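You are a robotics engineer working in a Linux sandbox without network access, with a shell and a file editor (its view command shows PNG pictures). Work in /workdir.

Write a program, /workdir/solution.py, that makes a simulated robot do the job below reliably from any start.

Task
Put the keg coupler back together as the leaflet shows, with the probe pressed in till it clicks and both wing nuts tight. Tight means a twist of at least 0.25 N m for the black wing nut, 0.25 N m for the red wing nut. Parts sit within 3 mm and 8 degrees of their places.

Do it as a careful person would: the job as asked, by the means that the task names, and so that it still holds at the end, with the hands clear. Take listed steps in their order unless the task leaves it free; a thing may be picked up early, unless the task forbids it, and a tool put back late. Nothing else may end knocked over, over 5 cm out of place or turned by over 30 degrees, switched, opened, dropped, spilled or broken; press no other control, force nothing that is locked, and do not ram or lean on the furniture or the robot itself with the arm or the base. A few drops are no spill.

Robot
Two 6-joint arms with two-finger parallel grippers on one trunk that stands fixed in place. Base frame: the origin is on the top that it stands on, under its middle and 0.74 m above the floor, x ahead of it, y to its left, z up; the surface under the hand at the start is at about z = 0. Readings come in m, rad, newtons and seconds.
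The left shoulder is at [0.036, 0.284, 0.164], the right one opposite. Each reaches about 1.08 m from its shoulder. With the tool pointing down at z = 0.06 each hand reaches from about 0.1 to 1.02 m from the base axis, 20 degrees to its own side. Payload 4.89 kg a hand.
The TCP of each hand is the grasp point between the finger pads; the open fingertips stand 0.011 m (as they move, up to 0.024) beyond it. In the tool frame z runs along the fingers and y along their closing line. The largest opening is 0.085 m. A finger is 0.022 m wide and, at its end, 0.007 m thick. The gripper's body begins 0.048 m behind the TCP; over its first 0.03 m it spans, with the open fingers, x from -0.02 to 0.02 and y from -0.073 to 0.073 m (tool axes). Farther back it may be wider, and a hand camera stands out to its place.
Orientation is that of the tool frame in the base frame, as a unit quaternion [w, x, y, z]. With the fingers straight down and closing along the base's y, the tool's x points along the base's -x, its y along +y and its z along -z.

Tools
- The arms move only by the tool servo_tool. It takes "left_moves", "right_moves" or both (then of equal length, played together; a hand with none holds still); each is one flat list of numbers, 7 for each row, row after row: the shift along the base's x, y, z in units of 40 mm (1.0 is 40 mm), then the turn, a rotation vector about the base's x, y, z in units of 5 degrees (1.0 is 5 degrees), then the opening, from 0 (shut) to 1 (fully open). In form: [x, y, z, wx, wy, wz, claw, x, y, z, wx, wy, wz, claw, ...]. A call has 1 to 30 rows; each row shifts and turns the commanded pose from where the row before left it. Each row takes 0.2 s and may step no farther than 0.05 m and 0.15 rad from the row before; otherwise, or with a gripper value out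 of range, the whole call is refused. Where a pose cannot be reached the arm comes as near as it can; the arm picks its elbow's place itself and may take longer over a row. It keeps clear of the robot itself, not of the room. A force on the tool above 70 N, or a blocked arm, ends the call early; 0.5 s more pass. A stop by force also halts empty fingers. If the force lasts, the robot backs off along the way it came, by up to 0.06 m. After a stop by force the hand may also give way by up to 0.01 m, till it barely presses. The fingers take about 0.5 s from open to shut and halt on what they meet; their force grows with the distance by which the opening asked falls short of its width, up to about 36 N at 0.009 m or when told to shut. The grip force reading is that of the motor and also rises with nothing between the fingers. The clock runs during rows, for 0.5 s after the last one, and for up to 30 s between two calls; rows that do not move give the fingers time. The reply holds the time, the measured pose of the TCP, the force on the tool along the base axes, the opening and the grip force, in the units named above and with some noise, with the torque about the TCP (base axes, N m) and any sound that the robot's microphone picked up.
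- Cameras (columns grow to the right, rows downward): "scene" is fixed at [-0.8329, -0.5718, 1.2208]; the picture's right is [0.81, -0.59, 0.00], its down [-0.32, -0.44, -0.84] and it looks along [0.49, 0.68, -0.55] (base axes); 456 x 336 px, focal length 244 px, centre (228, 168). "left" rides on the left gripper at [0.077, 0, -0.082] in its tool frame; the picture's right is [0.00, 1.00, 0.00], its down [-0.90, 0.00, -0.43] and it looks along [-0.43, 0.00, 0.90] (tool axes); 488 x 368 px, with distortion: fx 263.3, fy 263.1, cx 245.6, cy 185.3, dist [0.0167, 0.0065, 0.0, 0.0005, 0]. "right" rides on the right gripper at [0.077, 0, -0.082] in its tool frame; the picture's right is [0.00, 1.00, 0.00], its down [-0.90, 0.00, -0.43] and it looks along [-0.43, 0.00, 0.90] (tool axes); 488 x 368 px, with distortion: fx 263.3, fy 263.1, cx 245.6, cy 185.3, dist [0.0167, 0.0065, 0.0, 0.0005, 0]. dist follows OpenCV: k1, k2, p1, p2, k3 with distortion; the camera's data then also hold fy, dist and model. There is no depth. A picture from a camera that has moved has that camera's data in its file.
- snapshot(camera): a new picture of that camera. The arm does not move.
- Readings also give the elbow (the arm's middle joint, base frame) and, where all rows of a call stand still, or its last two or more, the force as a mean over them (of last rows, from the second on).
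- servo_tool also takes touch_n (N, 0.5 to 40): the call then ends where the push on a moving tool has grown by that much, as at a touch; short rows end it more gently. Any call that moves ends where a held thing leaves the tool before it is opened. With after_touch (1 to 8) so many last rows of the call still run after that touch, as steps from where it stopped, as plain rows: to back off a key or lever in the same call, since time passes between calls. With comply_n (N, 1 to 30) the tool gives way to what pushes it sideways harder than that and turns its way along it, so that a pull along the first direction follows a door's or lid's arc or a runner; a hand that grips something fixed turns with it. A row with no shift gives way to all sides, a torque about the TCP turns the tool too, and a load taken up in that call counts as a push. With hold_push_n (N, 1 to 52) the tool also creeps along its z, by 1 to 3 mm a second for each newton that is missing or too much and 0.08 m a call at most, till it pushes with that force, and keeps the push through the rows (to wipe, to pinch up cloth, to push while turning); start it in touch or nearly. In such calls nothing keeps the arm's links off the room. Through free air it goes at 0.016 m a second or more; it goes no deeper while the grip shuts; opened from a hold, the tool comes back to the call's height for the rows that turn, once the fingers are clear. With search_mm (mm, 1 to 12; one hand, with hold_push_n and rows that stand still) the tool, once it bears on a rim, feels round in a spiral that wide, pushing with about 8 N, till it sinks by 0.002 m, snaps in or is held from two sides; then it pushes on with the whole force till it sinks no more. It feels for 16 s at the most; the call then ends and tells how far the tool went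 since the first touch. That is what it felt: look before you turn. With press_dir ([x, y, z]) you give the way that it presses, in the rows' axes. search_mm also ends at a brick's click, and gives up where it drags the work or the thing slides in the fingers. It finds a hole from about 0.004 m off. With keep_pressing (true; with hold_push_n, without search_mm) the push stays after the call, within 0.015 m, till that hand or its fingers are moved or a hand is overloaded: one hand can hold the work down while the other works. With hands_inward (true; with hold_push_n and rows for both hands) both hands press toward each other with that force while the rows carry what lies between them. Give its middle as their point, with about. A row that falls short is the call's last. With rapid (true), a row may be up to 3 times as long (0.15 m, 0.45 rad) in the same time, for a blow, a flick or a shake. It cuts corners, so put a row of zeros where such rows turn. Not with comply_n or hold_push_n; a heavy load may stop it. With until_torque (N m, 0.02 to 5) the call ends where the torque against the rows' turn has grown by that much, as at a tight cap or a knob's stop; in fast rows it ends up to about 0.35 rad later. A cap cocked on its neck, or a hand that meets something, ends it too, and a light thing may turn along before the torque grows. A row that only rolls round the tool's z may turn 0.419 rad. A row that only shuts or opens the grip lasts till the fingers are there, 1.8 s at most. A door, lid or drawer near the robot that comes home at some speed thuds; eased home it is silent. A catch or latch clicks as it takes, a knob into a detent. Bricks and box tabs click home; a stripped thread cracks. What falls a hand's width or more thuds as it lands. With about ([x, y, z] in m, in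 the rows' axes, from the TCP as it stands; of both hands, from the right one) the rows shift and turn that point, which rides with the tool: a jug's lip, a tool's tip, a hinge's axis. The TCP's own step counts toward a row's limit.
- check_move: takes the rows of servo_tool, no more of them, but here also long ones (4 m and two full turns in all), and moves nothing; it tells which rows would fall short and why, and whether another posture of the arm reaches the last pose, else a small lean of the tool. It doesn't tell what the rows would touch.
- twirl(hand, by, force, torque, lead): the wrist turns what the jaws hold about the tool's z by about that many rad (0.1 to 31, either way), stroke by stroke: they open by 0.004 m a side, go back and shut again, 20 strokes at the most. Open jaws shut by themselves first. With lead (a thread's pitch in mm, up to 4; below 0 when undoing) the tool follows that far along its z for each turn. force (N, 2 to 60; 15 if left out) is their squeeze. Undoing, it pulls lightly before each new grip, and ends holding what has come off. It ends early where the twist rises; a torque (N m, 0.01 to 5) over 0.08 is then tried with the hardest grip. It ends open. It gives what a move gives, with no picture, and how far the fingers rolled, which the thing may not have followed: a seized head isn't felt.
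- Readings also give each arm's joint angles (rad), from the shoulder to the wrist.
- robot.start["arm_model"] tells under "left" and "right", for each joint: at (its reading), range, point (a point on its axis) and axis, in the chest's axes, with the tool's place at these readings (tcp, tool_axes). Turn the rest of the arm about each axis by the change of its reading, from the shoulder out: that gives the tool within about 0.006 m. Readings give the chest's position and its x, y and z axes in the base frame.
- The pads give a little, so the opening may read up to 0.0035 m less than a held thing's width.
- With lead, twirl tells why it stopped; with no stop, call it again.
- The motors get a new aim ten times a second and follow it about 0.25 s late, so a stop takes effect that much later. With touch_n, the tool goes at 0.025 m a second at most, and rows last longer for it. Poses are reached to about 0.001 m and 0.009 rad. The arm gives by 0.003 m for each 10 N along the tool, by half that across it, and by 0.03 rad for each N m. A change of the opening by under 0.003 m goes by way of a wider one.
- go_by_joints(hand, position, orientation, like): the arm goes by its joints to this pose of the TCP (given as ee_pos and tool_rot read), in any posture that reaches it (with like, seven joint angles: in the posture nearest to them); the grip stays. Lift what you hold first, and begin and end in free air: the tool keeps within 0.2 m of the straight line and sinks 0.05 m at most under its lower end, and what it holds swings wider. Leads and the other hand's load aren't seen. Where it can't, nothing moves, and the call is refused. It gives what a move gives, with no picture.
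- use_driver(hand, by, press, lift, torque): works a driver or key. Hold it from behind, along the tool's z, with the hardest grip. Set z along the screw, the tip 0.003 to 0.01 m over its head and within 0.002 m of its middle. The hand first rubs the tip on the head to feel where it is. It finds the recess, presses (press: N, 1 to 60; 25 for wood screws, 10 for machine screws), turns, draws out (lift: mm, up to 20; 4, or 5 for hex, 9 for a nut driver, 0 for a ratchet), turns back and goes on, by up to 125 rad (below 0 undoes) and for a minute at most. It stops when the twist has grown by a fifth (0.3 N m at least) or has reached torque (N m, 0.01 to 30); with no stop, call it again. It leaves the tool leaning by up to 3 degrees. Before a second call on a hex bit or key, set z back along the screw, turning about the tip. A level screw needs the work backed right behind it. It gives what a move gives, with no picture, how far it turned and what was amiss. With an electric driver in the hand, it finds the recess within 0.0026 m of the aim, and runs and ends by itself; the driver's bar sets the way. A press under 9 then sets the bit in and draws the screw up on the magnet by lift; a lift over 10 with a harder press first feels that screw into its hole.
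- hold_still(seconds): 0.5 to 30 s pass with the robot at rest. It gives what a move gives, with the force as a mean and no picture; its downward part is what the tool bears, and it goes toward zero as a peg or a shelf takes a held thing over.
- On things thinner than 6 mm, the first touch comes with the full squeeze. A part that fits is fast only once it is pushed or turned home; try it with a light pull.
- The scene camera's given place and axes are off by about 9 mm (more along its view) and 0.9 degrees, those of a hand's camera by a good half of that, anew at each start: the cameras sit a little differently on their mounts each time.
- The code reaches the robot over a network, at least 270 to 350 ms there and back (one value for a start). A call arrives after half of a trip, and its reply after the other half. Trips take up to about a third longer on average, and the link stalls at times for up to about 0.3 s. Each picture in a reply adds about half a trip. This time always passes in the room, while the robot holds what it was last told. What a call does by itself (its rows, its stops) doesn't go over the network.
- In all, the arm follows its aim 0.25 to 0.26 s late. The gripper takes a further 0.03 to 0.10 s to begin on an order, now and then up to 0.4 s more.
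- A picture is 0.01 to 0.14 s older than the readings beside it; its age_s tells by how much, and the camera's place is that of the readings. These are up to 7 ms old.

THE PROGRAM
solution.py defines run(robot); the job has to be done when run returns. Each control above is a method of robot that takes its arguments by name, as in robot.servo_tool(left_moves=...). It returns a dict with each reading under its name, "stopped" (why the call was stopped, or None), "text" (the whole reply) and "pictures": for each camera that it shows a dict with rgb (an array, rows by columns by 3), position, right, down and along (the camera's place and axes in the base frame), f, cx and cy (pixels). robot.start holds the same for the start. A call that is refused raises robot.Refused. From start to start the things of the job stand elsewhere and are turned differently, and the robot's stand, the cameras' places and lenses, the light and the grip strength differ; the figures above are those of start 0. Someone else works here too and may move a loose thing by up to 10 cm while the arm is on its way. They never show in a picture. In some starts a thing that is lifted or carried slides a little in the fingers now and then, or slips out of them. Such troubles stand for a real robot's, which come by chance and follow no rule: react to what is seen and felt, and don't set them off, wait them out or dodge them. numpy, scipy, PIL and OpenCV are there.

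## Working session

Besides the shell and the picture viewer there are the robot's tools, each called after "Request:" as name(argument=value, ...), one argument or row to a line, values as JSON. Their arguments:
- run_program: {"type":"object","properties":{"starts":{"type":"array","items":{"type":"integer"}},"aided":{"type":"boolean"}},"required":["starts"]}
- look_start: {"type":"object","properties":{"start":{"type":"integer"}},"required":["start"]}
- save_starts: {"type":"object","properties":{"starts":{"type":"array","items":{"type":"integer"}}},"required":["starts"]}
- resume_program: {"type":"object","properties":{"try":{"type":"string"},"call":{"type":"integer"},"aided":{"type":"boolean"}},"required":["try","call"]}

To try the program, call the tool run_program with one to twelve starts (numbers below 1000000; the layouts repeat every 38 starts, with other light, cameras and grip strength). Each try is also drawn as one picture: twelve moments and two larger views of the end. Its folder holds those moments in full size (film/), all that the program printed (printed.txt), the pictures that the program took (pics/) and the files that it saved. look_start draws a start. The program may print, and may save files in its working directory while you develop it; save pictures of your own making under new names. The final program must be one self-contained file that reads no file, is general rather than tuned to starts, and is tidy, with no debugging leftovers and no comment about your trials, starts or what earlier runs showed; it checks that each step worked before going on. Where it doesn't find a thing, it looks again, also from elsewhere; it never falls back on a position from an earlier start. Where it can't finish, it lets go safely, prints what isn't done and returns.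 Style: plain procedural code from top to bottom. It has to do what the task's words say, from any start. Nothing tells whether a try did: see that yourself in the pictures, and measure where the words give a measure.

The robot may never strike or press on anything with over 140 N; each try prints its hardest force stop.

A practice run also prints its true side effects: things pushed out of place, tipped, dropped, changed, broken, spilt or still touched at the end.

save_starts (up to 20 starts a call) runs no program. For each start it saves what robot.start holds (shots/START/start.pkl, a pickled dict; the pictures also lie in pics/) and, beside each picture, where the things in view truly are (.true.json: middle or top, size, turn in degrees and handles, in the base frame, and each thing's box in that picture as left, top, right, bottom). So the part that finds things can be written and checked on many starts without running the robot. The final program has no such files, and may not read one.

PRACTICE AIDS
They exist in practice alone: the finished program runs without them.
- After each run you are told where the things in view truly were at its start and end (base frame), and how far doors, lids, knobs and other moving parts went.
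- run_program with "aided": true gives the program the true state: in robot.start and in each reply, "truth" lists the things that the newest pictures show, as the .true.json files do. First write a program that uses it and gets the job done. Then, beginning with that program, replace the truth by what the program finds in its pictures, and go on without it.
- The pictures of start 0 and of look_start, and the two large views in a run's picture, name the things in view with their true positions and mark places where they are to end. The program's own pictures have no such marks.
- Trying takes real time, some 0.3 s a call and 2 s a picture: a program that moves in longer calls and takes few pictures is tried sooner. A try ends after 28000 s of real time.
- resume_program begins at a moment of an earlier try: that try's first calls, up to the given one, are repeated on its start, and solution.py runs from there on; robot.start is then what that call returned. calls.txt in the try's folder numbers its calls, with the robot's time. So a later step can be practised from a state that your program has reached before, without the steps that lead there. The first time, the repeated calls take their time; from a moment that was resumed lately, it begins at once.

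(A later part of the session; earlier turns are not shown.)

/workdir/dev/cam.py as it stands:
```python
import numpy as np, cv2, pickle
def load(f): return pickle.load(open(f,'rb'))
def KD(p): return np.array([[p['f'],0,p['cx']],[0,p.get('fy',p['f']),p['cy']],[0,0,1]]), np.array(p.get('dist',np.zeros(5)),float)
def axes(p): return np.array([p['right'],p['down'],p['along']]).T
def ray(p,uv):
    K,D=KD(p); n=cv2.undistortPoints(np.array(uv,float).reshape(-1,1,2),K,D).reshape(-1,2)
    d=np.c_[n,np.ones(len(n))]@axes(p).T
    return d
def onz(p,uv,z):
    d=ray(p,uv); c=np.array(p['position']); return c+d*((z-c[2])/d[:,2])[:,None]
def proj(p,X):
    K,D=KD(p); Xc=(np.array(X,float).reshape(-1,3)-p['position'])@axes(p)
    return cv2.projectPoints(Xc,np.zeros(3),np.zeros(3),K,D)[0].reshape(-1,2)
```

View /workdir/v/a.png

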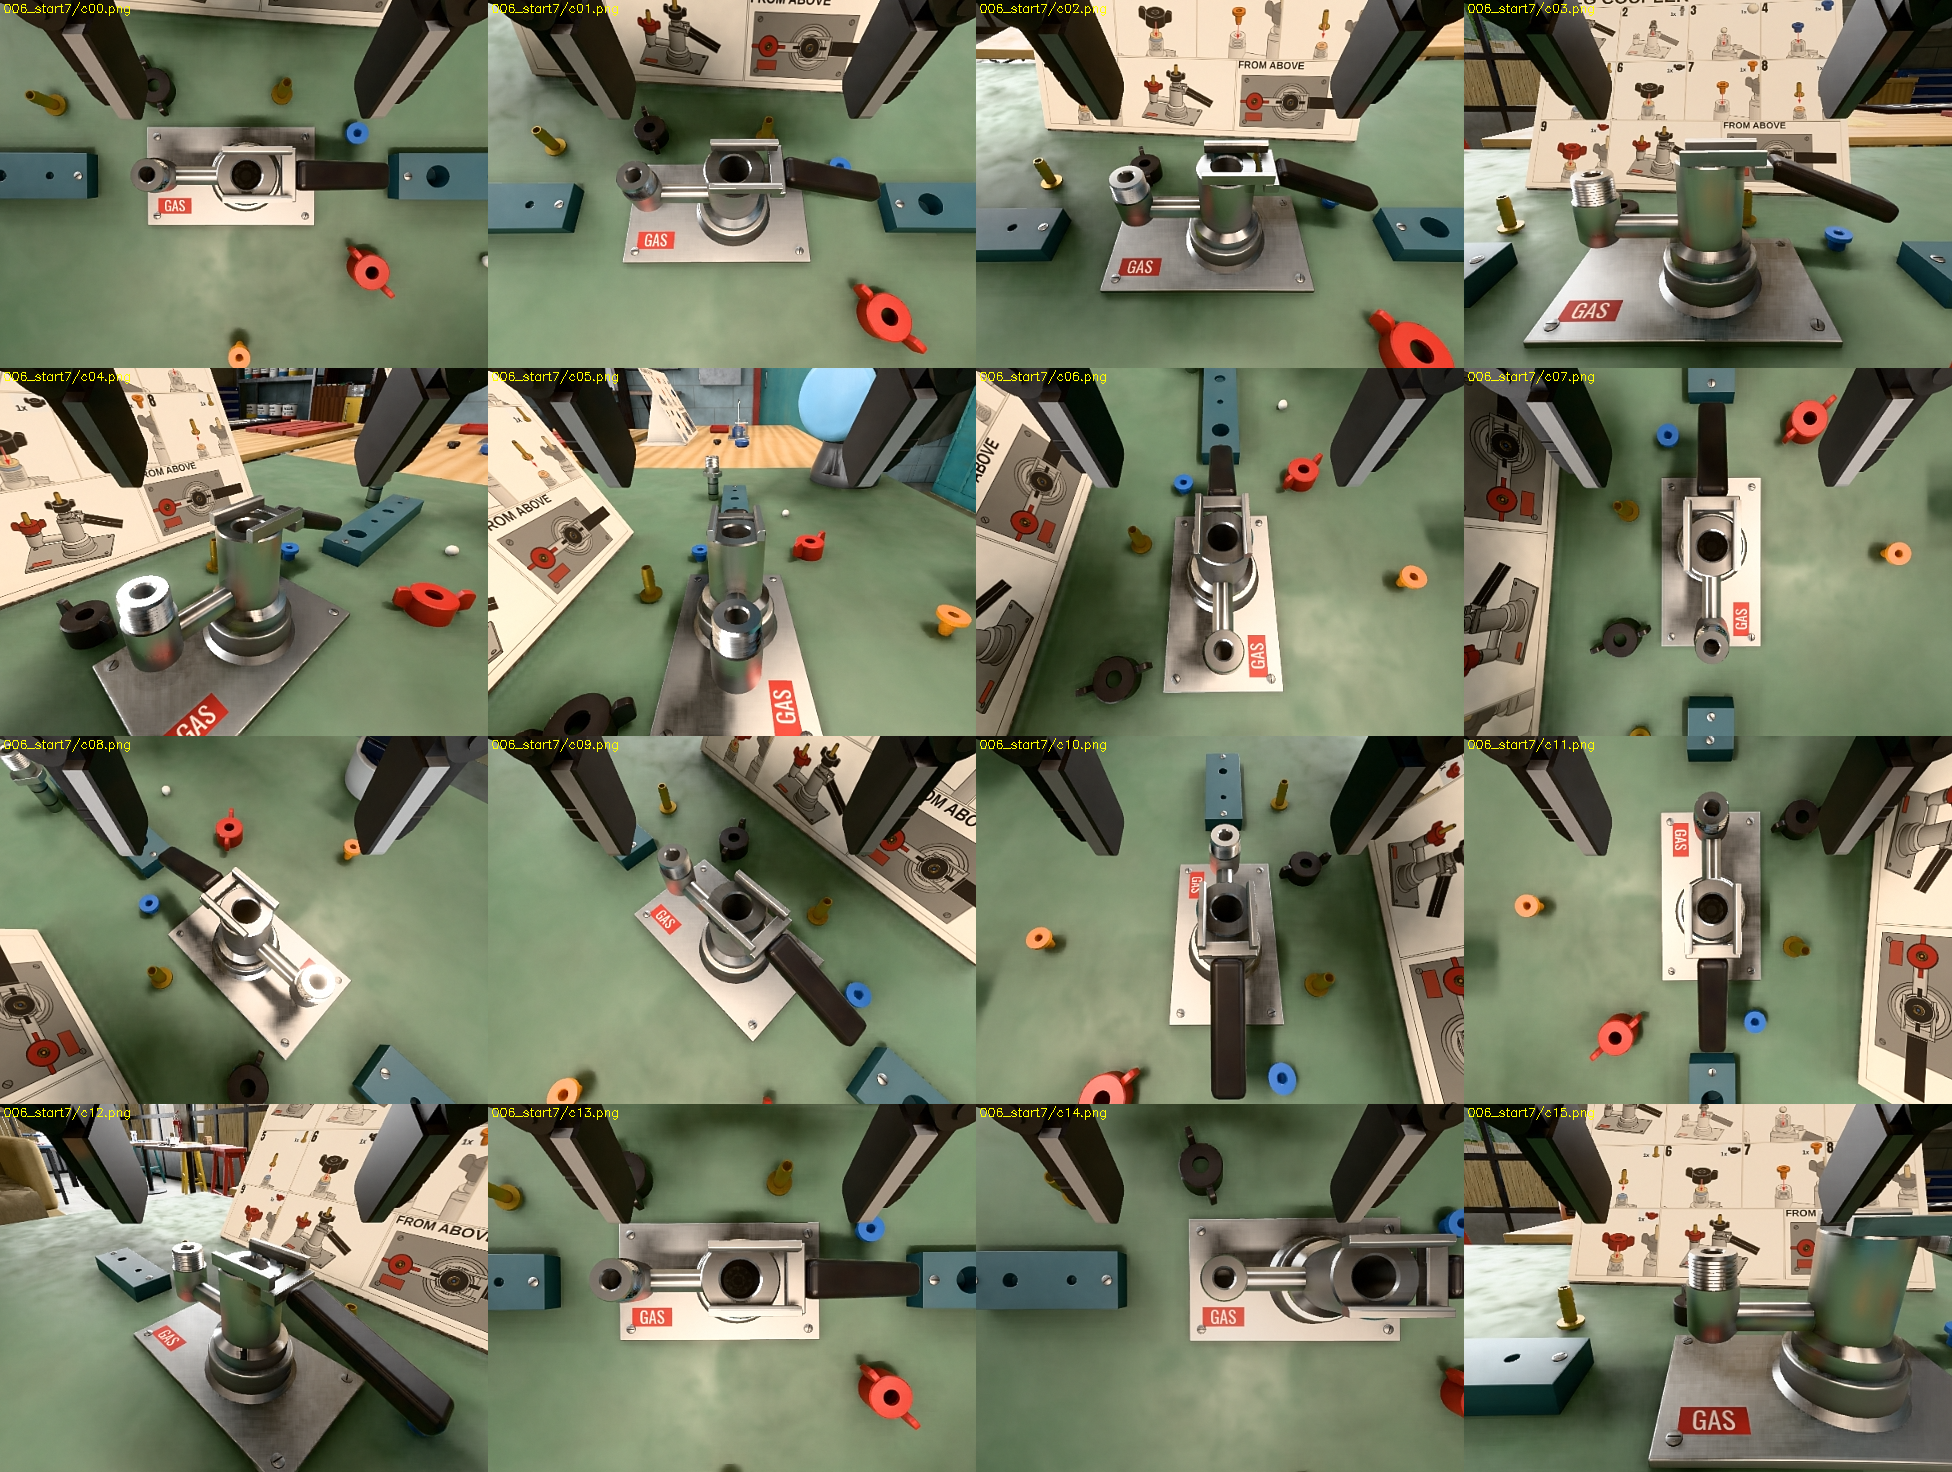

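View /workdir/v/b.png

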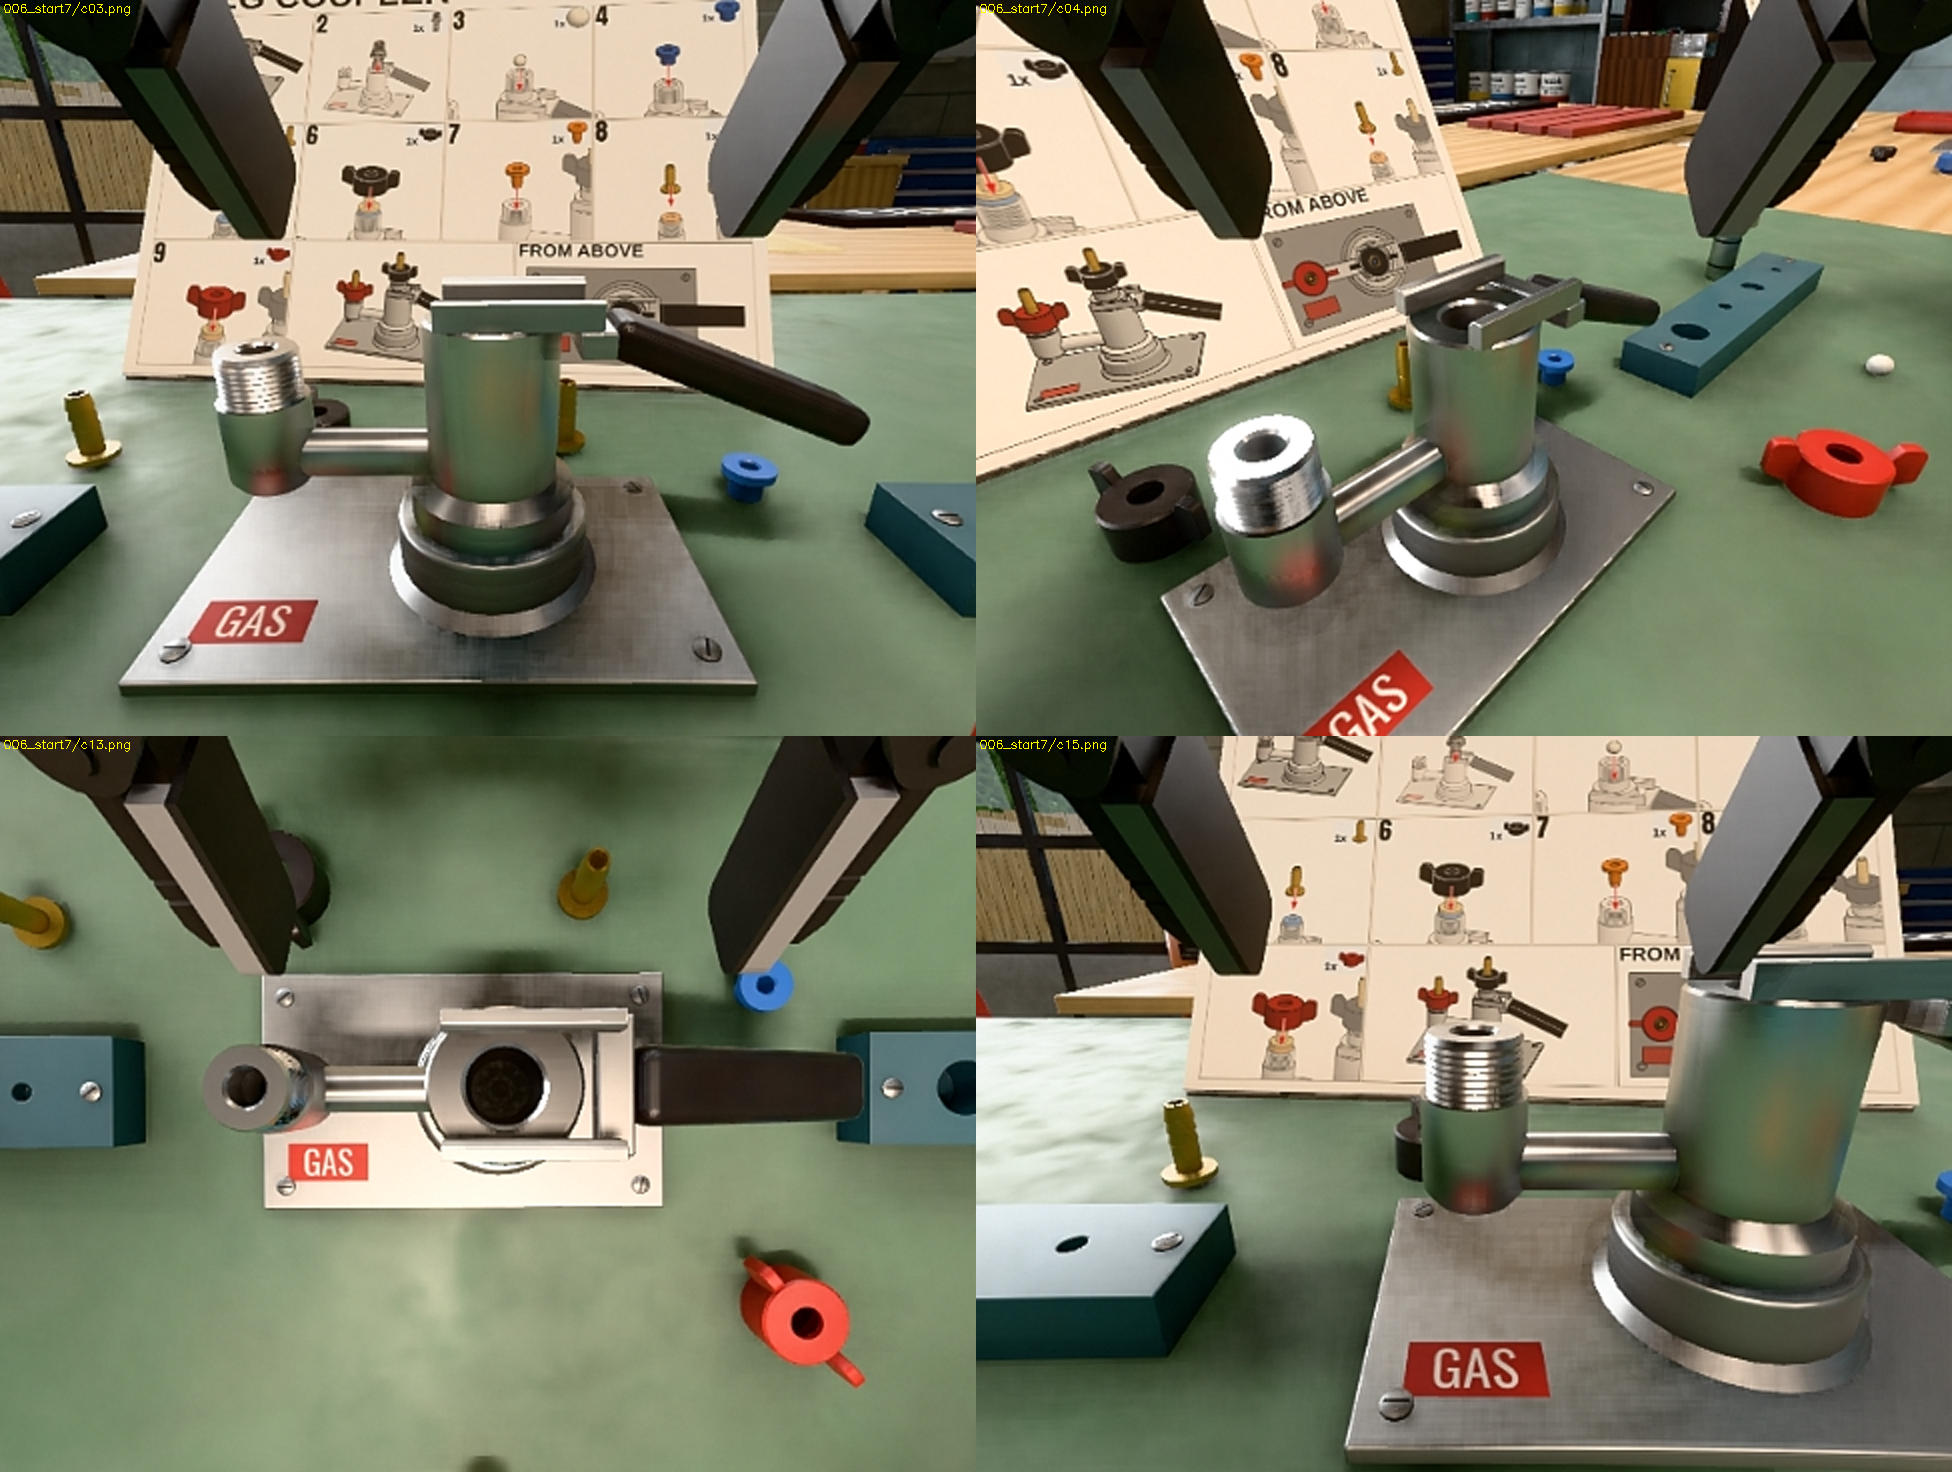

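```bash
cd /workdir; R=runs/006_start7; cat > dev/crop.py <<'EOF'
import sys, cv2, numpy as np
# usage: crop.py out cols scale halfsize files[@u,v]...
out, cols, sc, hs = sys.argv[1], int(sys.argv[2]), float(sys.argv[3]), int(sys.argv[4])
ims = []
for f in sys.argv[5:]:
    u, v = 245, 185
    if '@' in f: f, c = f.split('@'); u, v = map(int, c.split(','))
    im = cv2.imread(f); im = cv2.copyMakeBorder(im, hs, hs, hs, hs, 0)[v:v + 2 * hs, u:u + 2 * hs][::-1, ::-1]
    im = cv2.resize(im, None, fx=sc, fy=sc, interpolation=cv2.INTER_CUBIC)
    cv2.putText(im, '/'.join(f.split('/')[-2:])[-34:], (3, 12), 0, 0.4, (0, 255, 255), 1)
    ims.append(im)
H, W = ims[0].shape[:2]
rows = (len(ims) + cols - 1) // cols
M = np.zeros((rows * H, cols * W, 3), np.uint8)
for k, im in enumerate(ims): M[k // cols * H:k // cols * H + H, k % cols * W:k % cols * W + W] = im
cv2.imwrite(out, M)
EOF
python3 dev/crop.py v/a.png 3 3 85 $R/probe{0,58,148}_{0,30,62}.png;  python3 dev/crop.py v/b.png 4 3 70 $R/red{40,90}_{0,62}.png $R/valve-90_{0,30,60}.png $R/black-60_60.png
```

```text
(no output)
```

View /workdir/v/a.png

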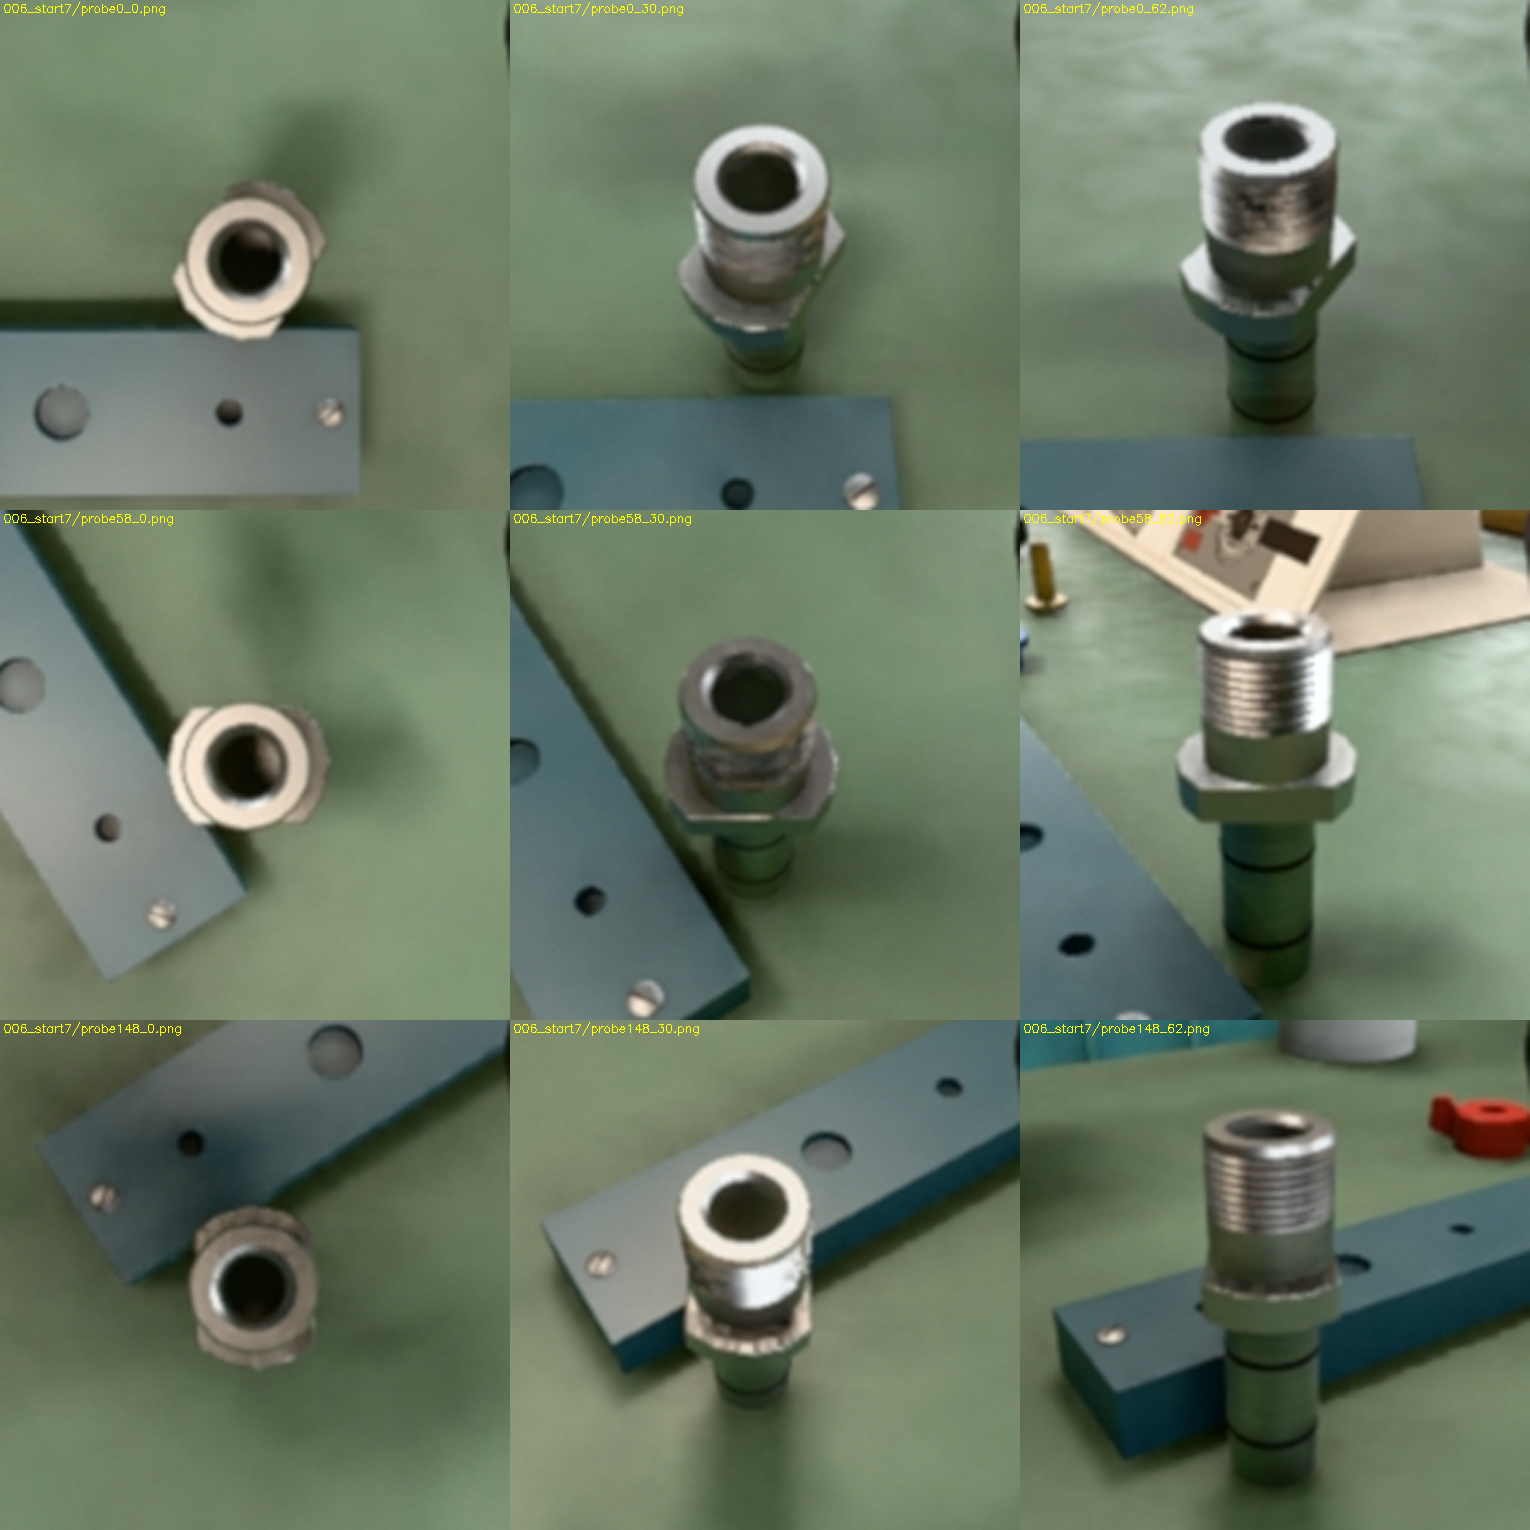

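View /workdir/v/b.png

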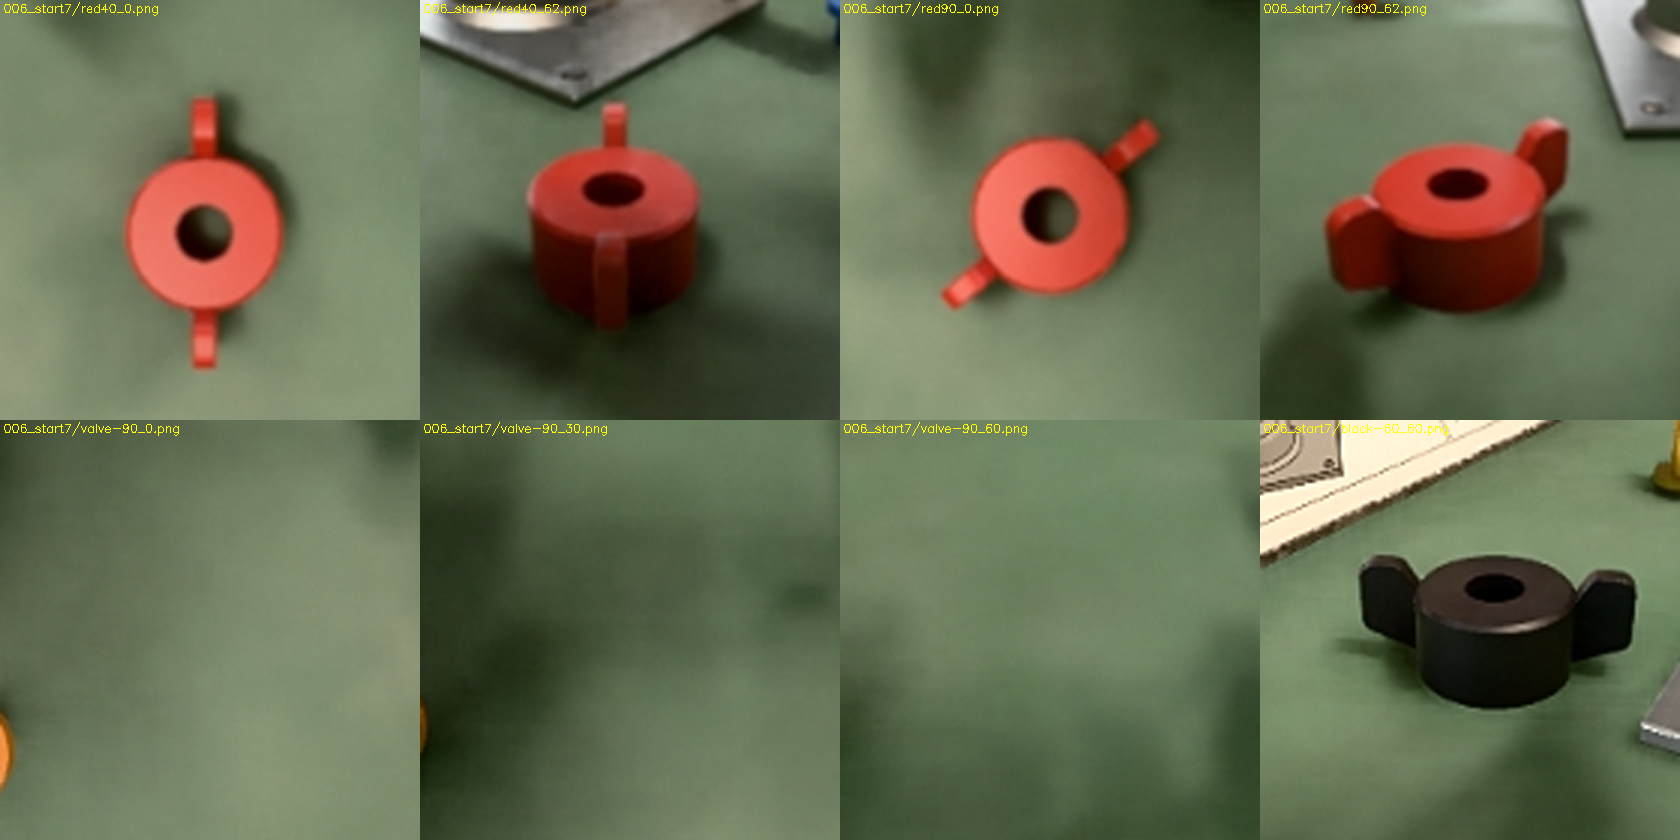

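```bash
cd /workdir; cat > dev/ba.py <<'EOF'
import sys; sys.path.insert(0,'dev')
from cam import *
import glob, itertools
from scipy.spatial.transform import Rotation as Rot
from scipy.optimize import least_squares
def corr(p,x):
    q=dict(p); A=axes(p); q['position']=np.array(p['position'])+A@x[:3]; A2=A@Rot.from_rotvec(x[3:6]).as_matrix()
    q['right'],q['down'],q['along']=A2.T
    if len(x)>6: q['f']=p['f']*(1+x[6]); q['fy']=p['fy']*(1+x[6]); q['cx']=p['cx']+x[7]; q['cy']=p['cy']+x[8]
    return q
def sift_ba(files, intr=False):
    P=[load(f) for f in files]; sift=cv2.SIFT_create(contrastThreshold=0.02)
    F=[]
    for p in P:
        g=cv2.cvtColor(p['rgb'],cv2.COLOR_RGB2GRAY); m=np.full(g.shape,255,np.uint8); m[245:,:160]=0; m[245:,350:]=0
        k,d=sift.detectAndCompute(g,m); F.append((np.array([a.pt for a in k])-0.25,d))
    M=[]
    for i,j in itertools.combinations(range(len(P)),2):
        ms=cv2.BFMatcher().knnMatch(F[i][1],F[j][1],k=2)
        g=[(a.queryIdx,a.trainIdx) for a,b in ms if a.distance<0.7*b.distance]
        if len(g)>5: g=np.array(g); M.append((i,j,F[i][0][g[:,0]],F[j][0][g[:,1]]))
    def res(x):
        Q=[corr(p,x) for p in P]; r=[]
        for i,j,a,b in M:
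            da=ray(Q[i],a); db=ray(Q[j],b); t=Q[j]['position']-Q[i]['position']; t/=np.linalg.norm(t)
            na=np.cross(t,da); nb=np.cross(t,db)
            r.append(263*np.sum(na*db,1)/np.sqrt(np.sum(na*na,1)+np.sum(nb*nb,1)))
        return np.concatenate(r)
    x=np.zeros(9 if intr else 6)
    for s in (4,1,0.3):
        x=least_squares(res,x,loss='cauchy',f_scale=s,x_scale=[.001]*3+[.005]*3+([.005,1,1] if intr else [])).x
    r=res(x); print(len(r),np.median(abs(r)),(x[:3]*1000).round(2),np.degrees(x[3:6]).round(3),x[6:])
    return x
if __name__=='__main__':
    fl=sorted(glob.glob('runs/006_start7/c??.pkl'))
    x=sift_ba(fl); np.save('dev/he7l.npy',x); sift_ba(fl,True); sift_ba(fl[::2]); sift_ba(fl[1::2])
    fr=glob.glob('runs/006_start7/probe*.pkl')+glob.glob('runs/006_start7/red*.pkl')+glob.glob('runs/006_start7/block*.pkl')+['runs/006_start7/ret.pkl']
    np.save('dev/he7r.npy',sift_ba(fr))
    p=load(fl[0]); print({k:v for k,v in p.items() if k not in('rgb','truth')})
EOF
python3 dev/ba.py
```

```text
2781 0.30244406967908066 [ 2.66 -1.44  9.82] [0.584 0.584 0.194] []
2781 7.354511777508678e-05 [-11195694.52   2264072.63 -24322931.44] [ 3.105 24.811 -8.229] [ 271123.11640036 -210843.98298886   73943.28158049]
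495 0.3962436638118612 [ 3.04 -0.36  9.52] [0.819 0.513 0.203] []
764 0.3602150079962213 [ 3.07 -0.2   9.28] [0.869 0.504 0.197] []
686 33.50410344416228 [ 0.97 -0.91 -9.33] [-0.72  -0.319  0.528] []
{'position': array([0.3139, 0.0376, 0.281 ]), 'right': array([-0.0038,  1.    , -0.0012]), 'down': array([ 1.    ,  0.0038, -0.0027]), 'along': array([-0.0027, -0.0012, -1.    ]), 'f': 263.3, 'cx': 245.6, 'cy': 185.3, 'fy': 263.1, 'dist': array([0.0167, 0.0065, 0.    , 0.0005, 0.    ]), 'model': 'radial', 'age_s': 0.092, 'tcp': [0.3481, 0.0386, 0.1747], 'rot': [-0.222, -0.002, 0.975, 0.0]}
```

```bash
cd /workdir; cat > dev/ortho.py <<'EOF'
import sys; sys.path.insert(0,'dev')
from ba import *
def plane_img(p,o,eu,ev,ur,vr,res):
    u=np.arange(ur[0],ur[1],res); v=np.arange(vr[0],vr[1],res); U,V=np.meshgrid(u,v)
    X=np.array(o)+U[...,None]*np.array(eu)+V[...,None]*np.array(ev)
    Xc=(X-p['position'])@axes(p); n=Xc[...,:2]/Xc[...,2:]; r2=(n**2).sum(-1); k=p['dist']
    a,b=n[...,0],n[...,1]; s=1+k[0]*r2+k[1]*r2*r2
    mx=p['f']*(a*s+2*k[2]*a*b+k[3]*(r2+2*a*a))+p['cx']; my=p['fy']*(b*s+k[2]*(r2+2*b*b)+2*k[3]*a*b)+p['cy']
    return cv2.remap(p['rgb'],mx.astype('f'),my.astype('f'),cv2.INTER_CUBIC)[:,:,::-1].copy()
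def grid(im,ur,vr,res,step=0.01):
    for u in np.arange(np.ceil(ur[0]/step)*step,ur[1],step):
        x=int(round((u-ur[0])/res)); im[:8,x]=(0,255,255); im[::6,x]=(0,255,255); cv2.putText(im,'%d'%round(u*1000),(x-8,20),0,0.33,(0,255,255),1)
    for v in np.arange(np.ceil(vr[0]/step)*step,vr[1],step):
        y=int(round((v-vr[0])/res)); im[y,::6]=(0,255,255); cv2.putText(im,'%d'%round(v*1000),(2,y),0,0.33,(0,255,255),1)
    return im
EOF
python3 -c "
import sys; sys.path.insert(0,'dev')
from ortho import *
xl=np.array([3,-.4,9.4,0,0,0])/1000+np.radians([0,0,0,.8,.5,.2])
L=lambda n:corr(load('runs/006_start7/'+n+'.pkl'),xl)
ims=[]
for n,z in (('c13',0.005),('c14',0.02),('ov1',0.02)):
    p=L(n) if n!='ov1' else corr(load('runs/004_start7/ov1.pkl'),xl)
    ur,vr=(-0.33,0.25),(-0.06,0.06)
    ims.append(grid(plane_img(p,[0.314,0.04,z],[0,1,0],[1,0,0],ur,vr,0.0003),ur,vr,0.0003))
cv2.imwrite('v/a.png',np.vstack(ims))
ur,vr=(-0.13,0.11),(-0.12,0.0)
cv2.imwrite('v/b.png',np.vstack([grid(plane_img(L(n),[0.314,0.04,0],[0,1,0],[0,0,-1],ur,vr,0.0002),ur,vr,0.0002) for n in ('c03','c15')]))
"
```

```text
(no output)
```

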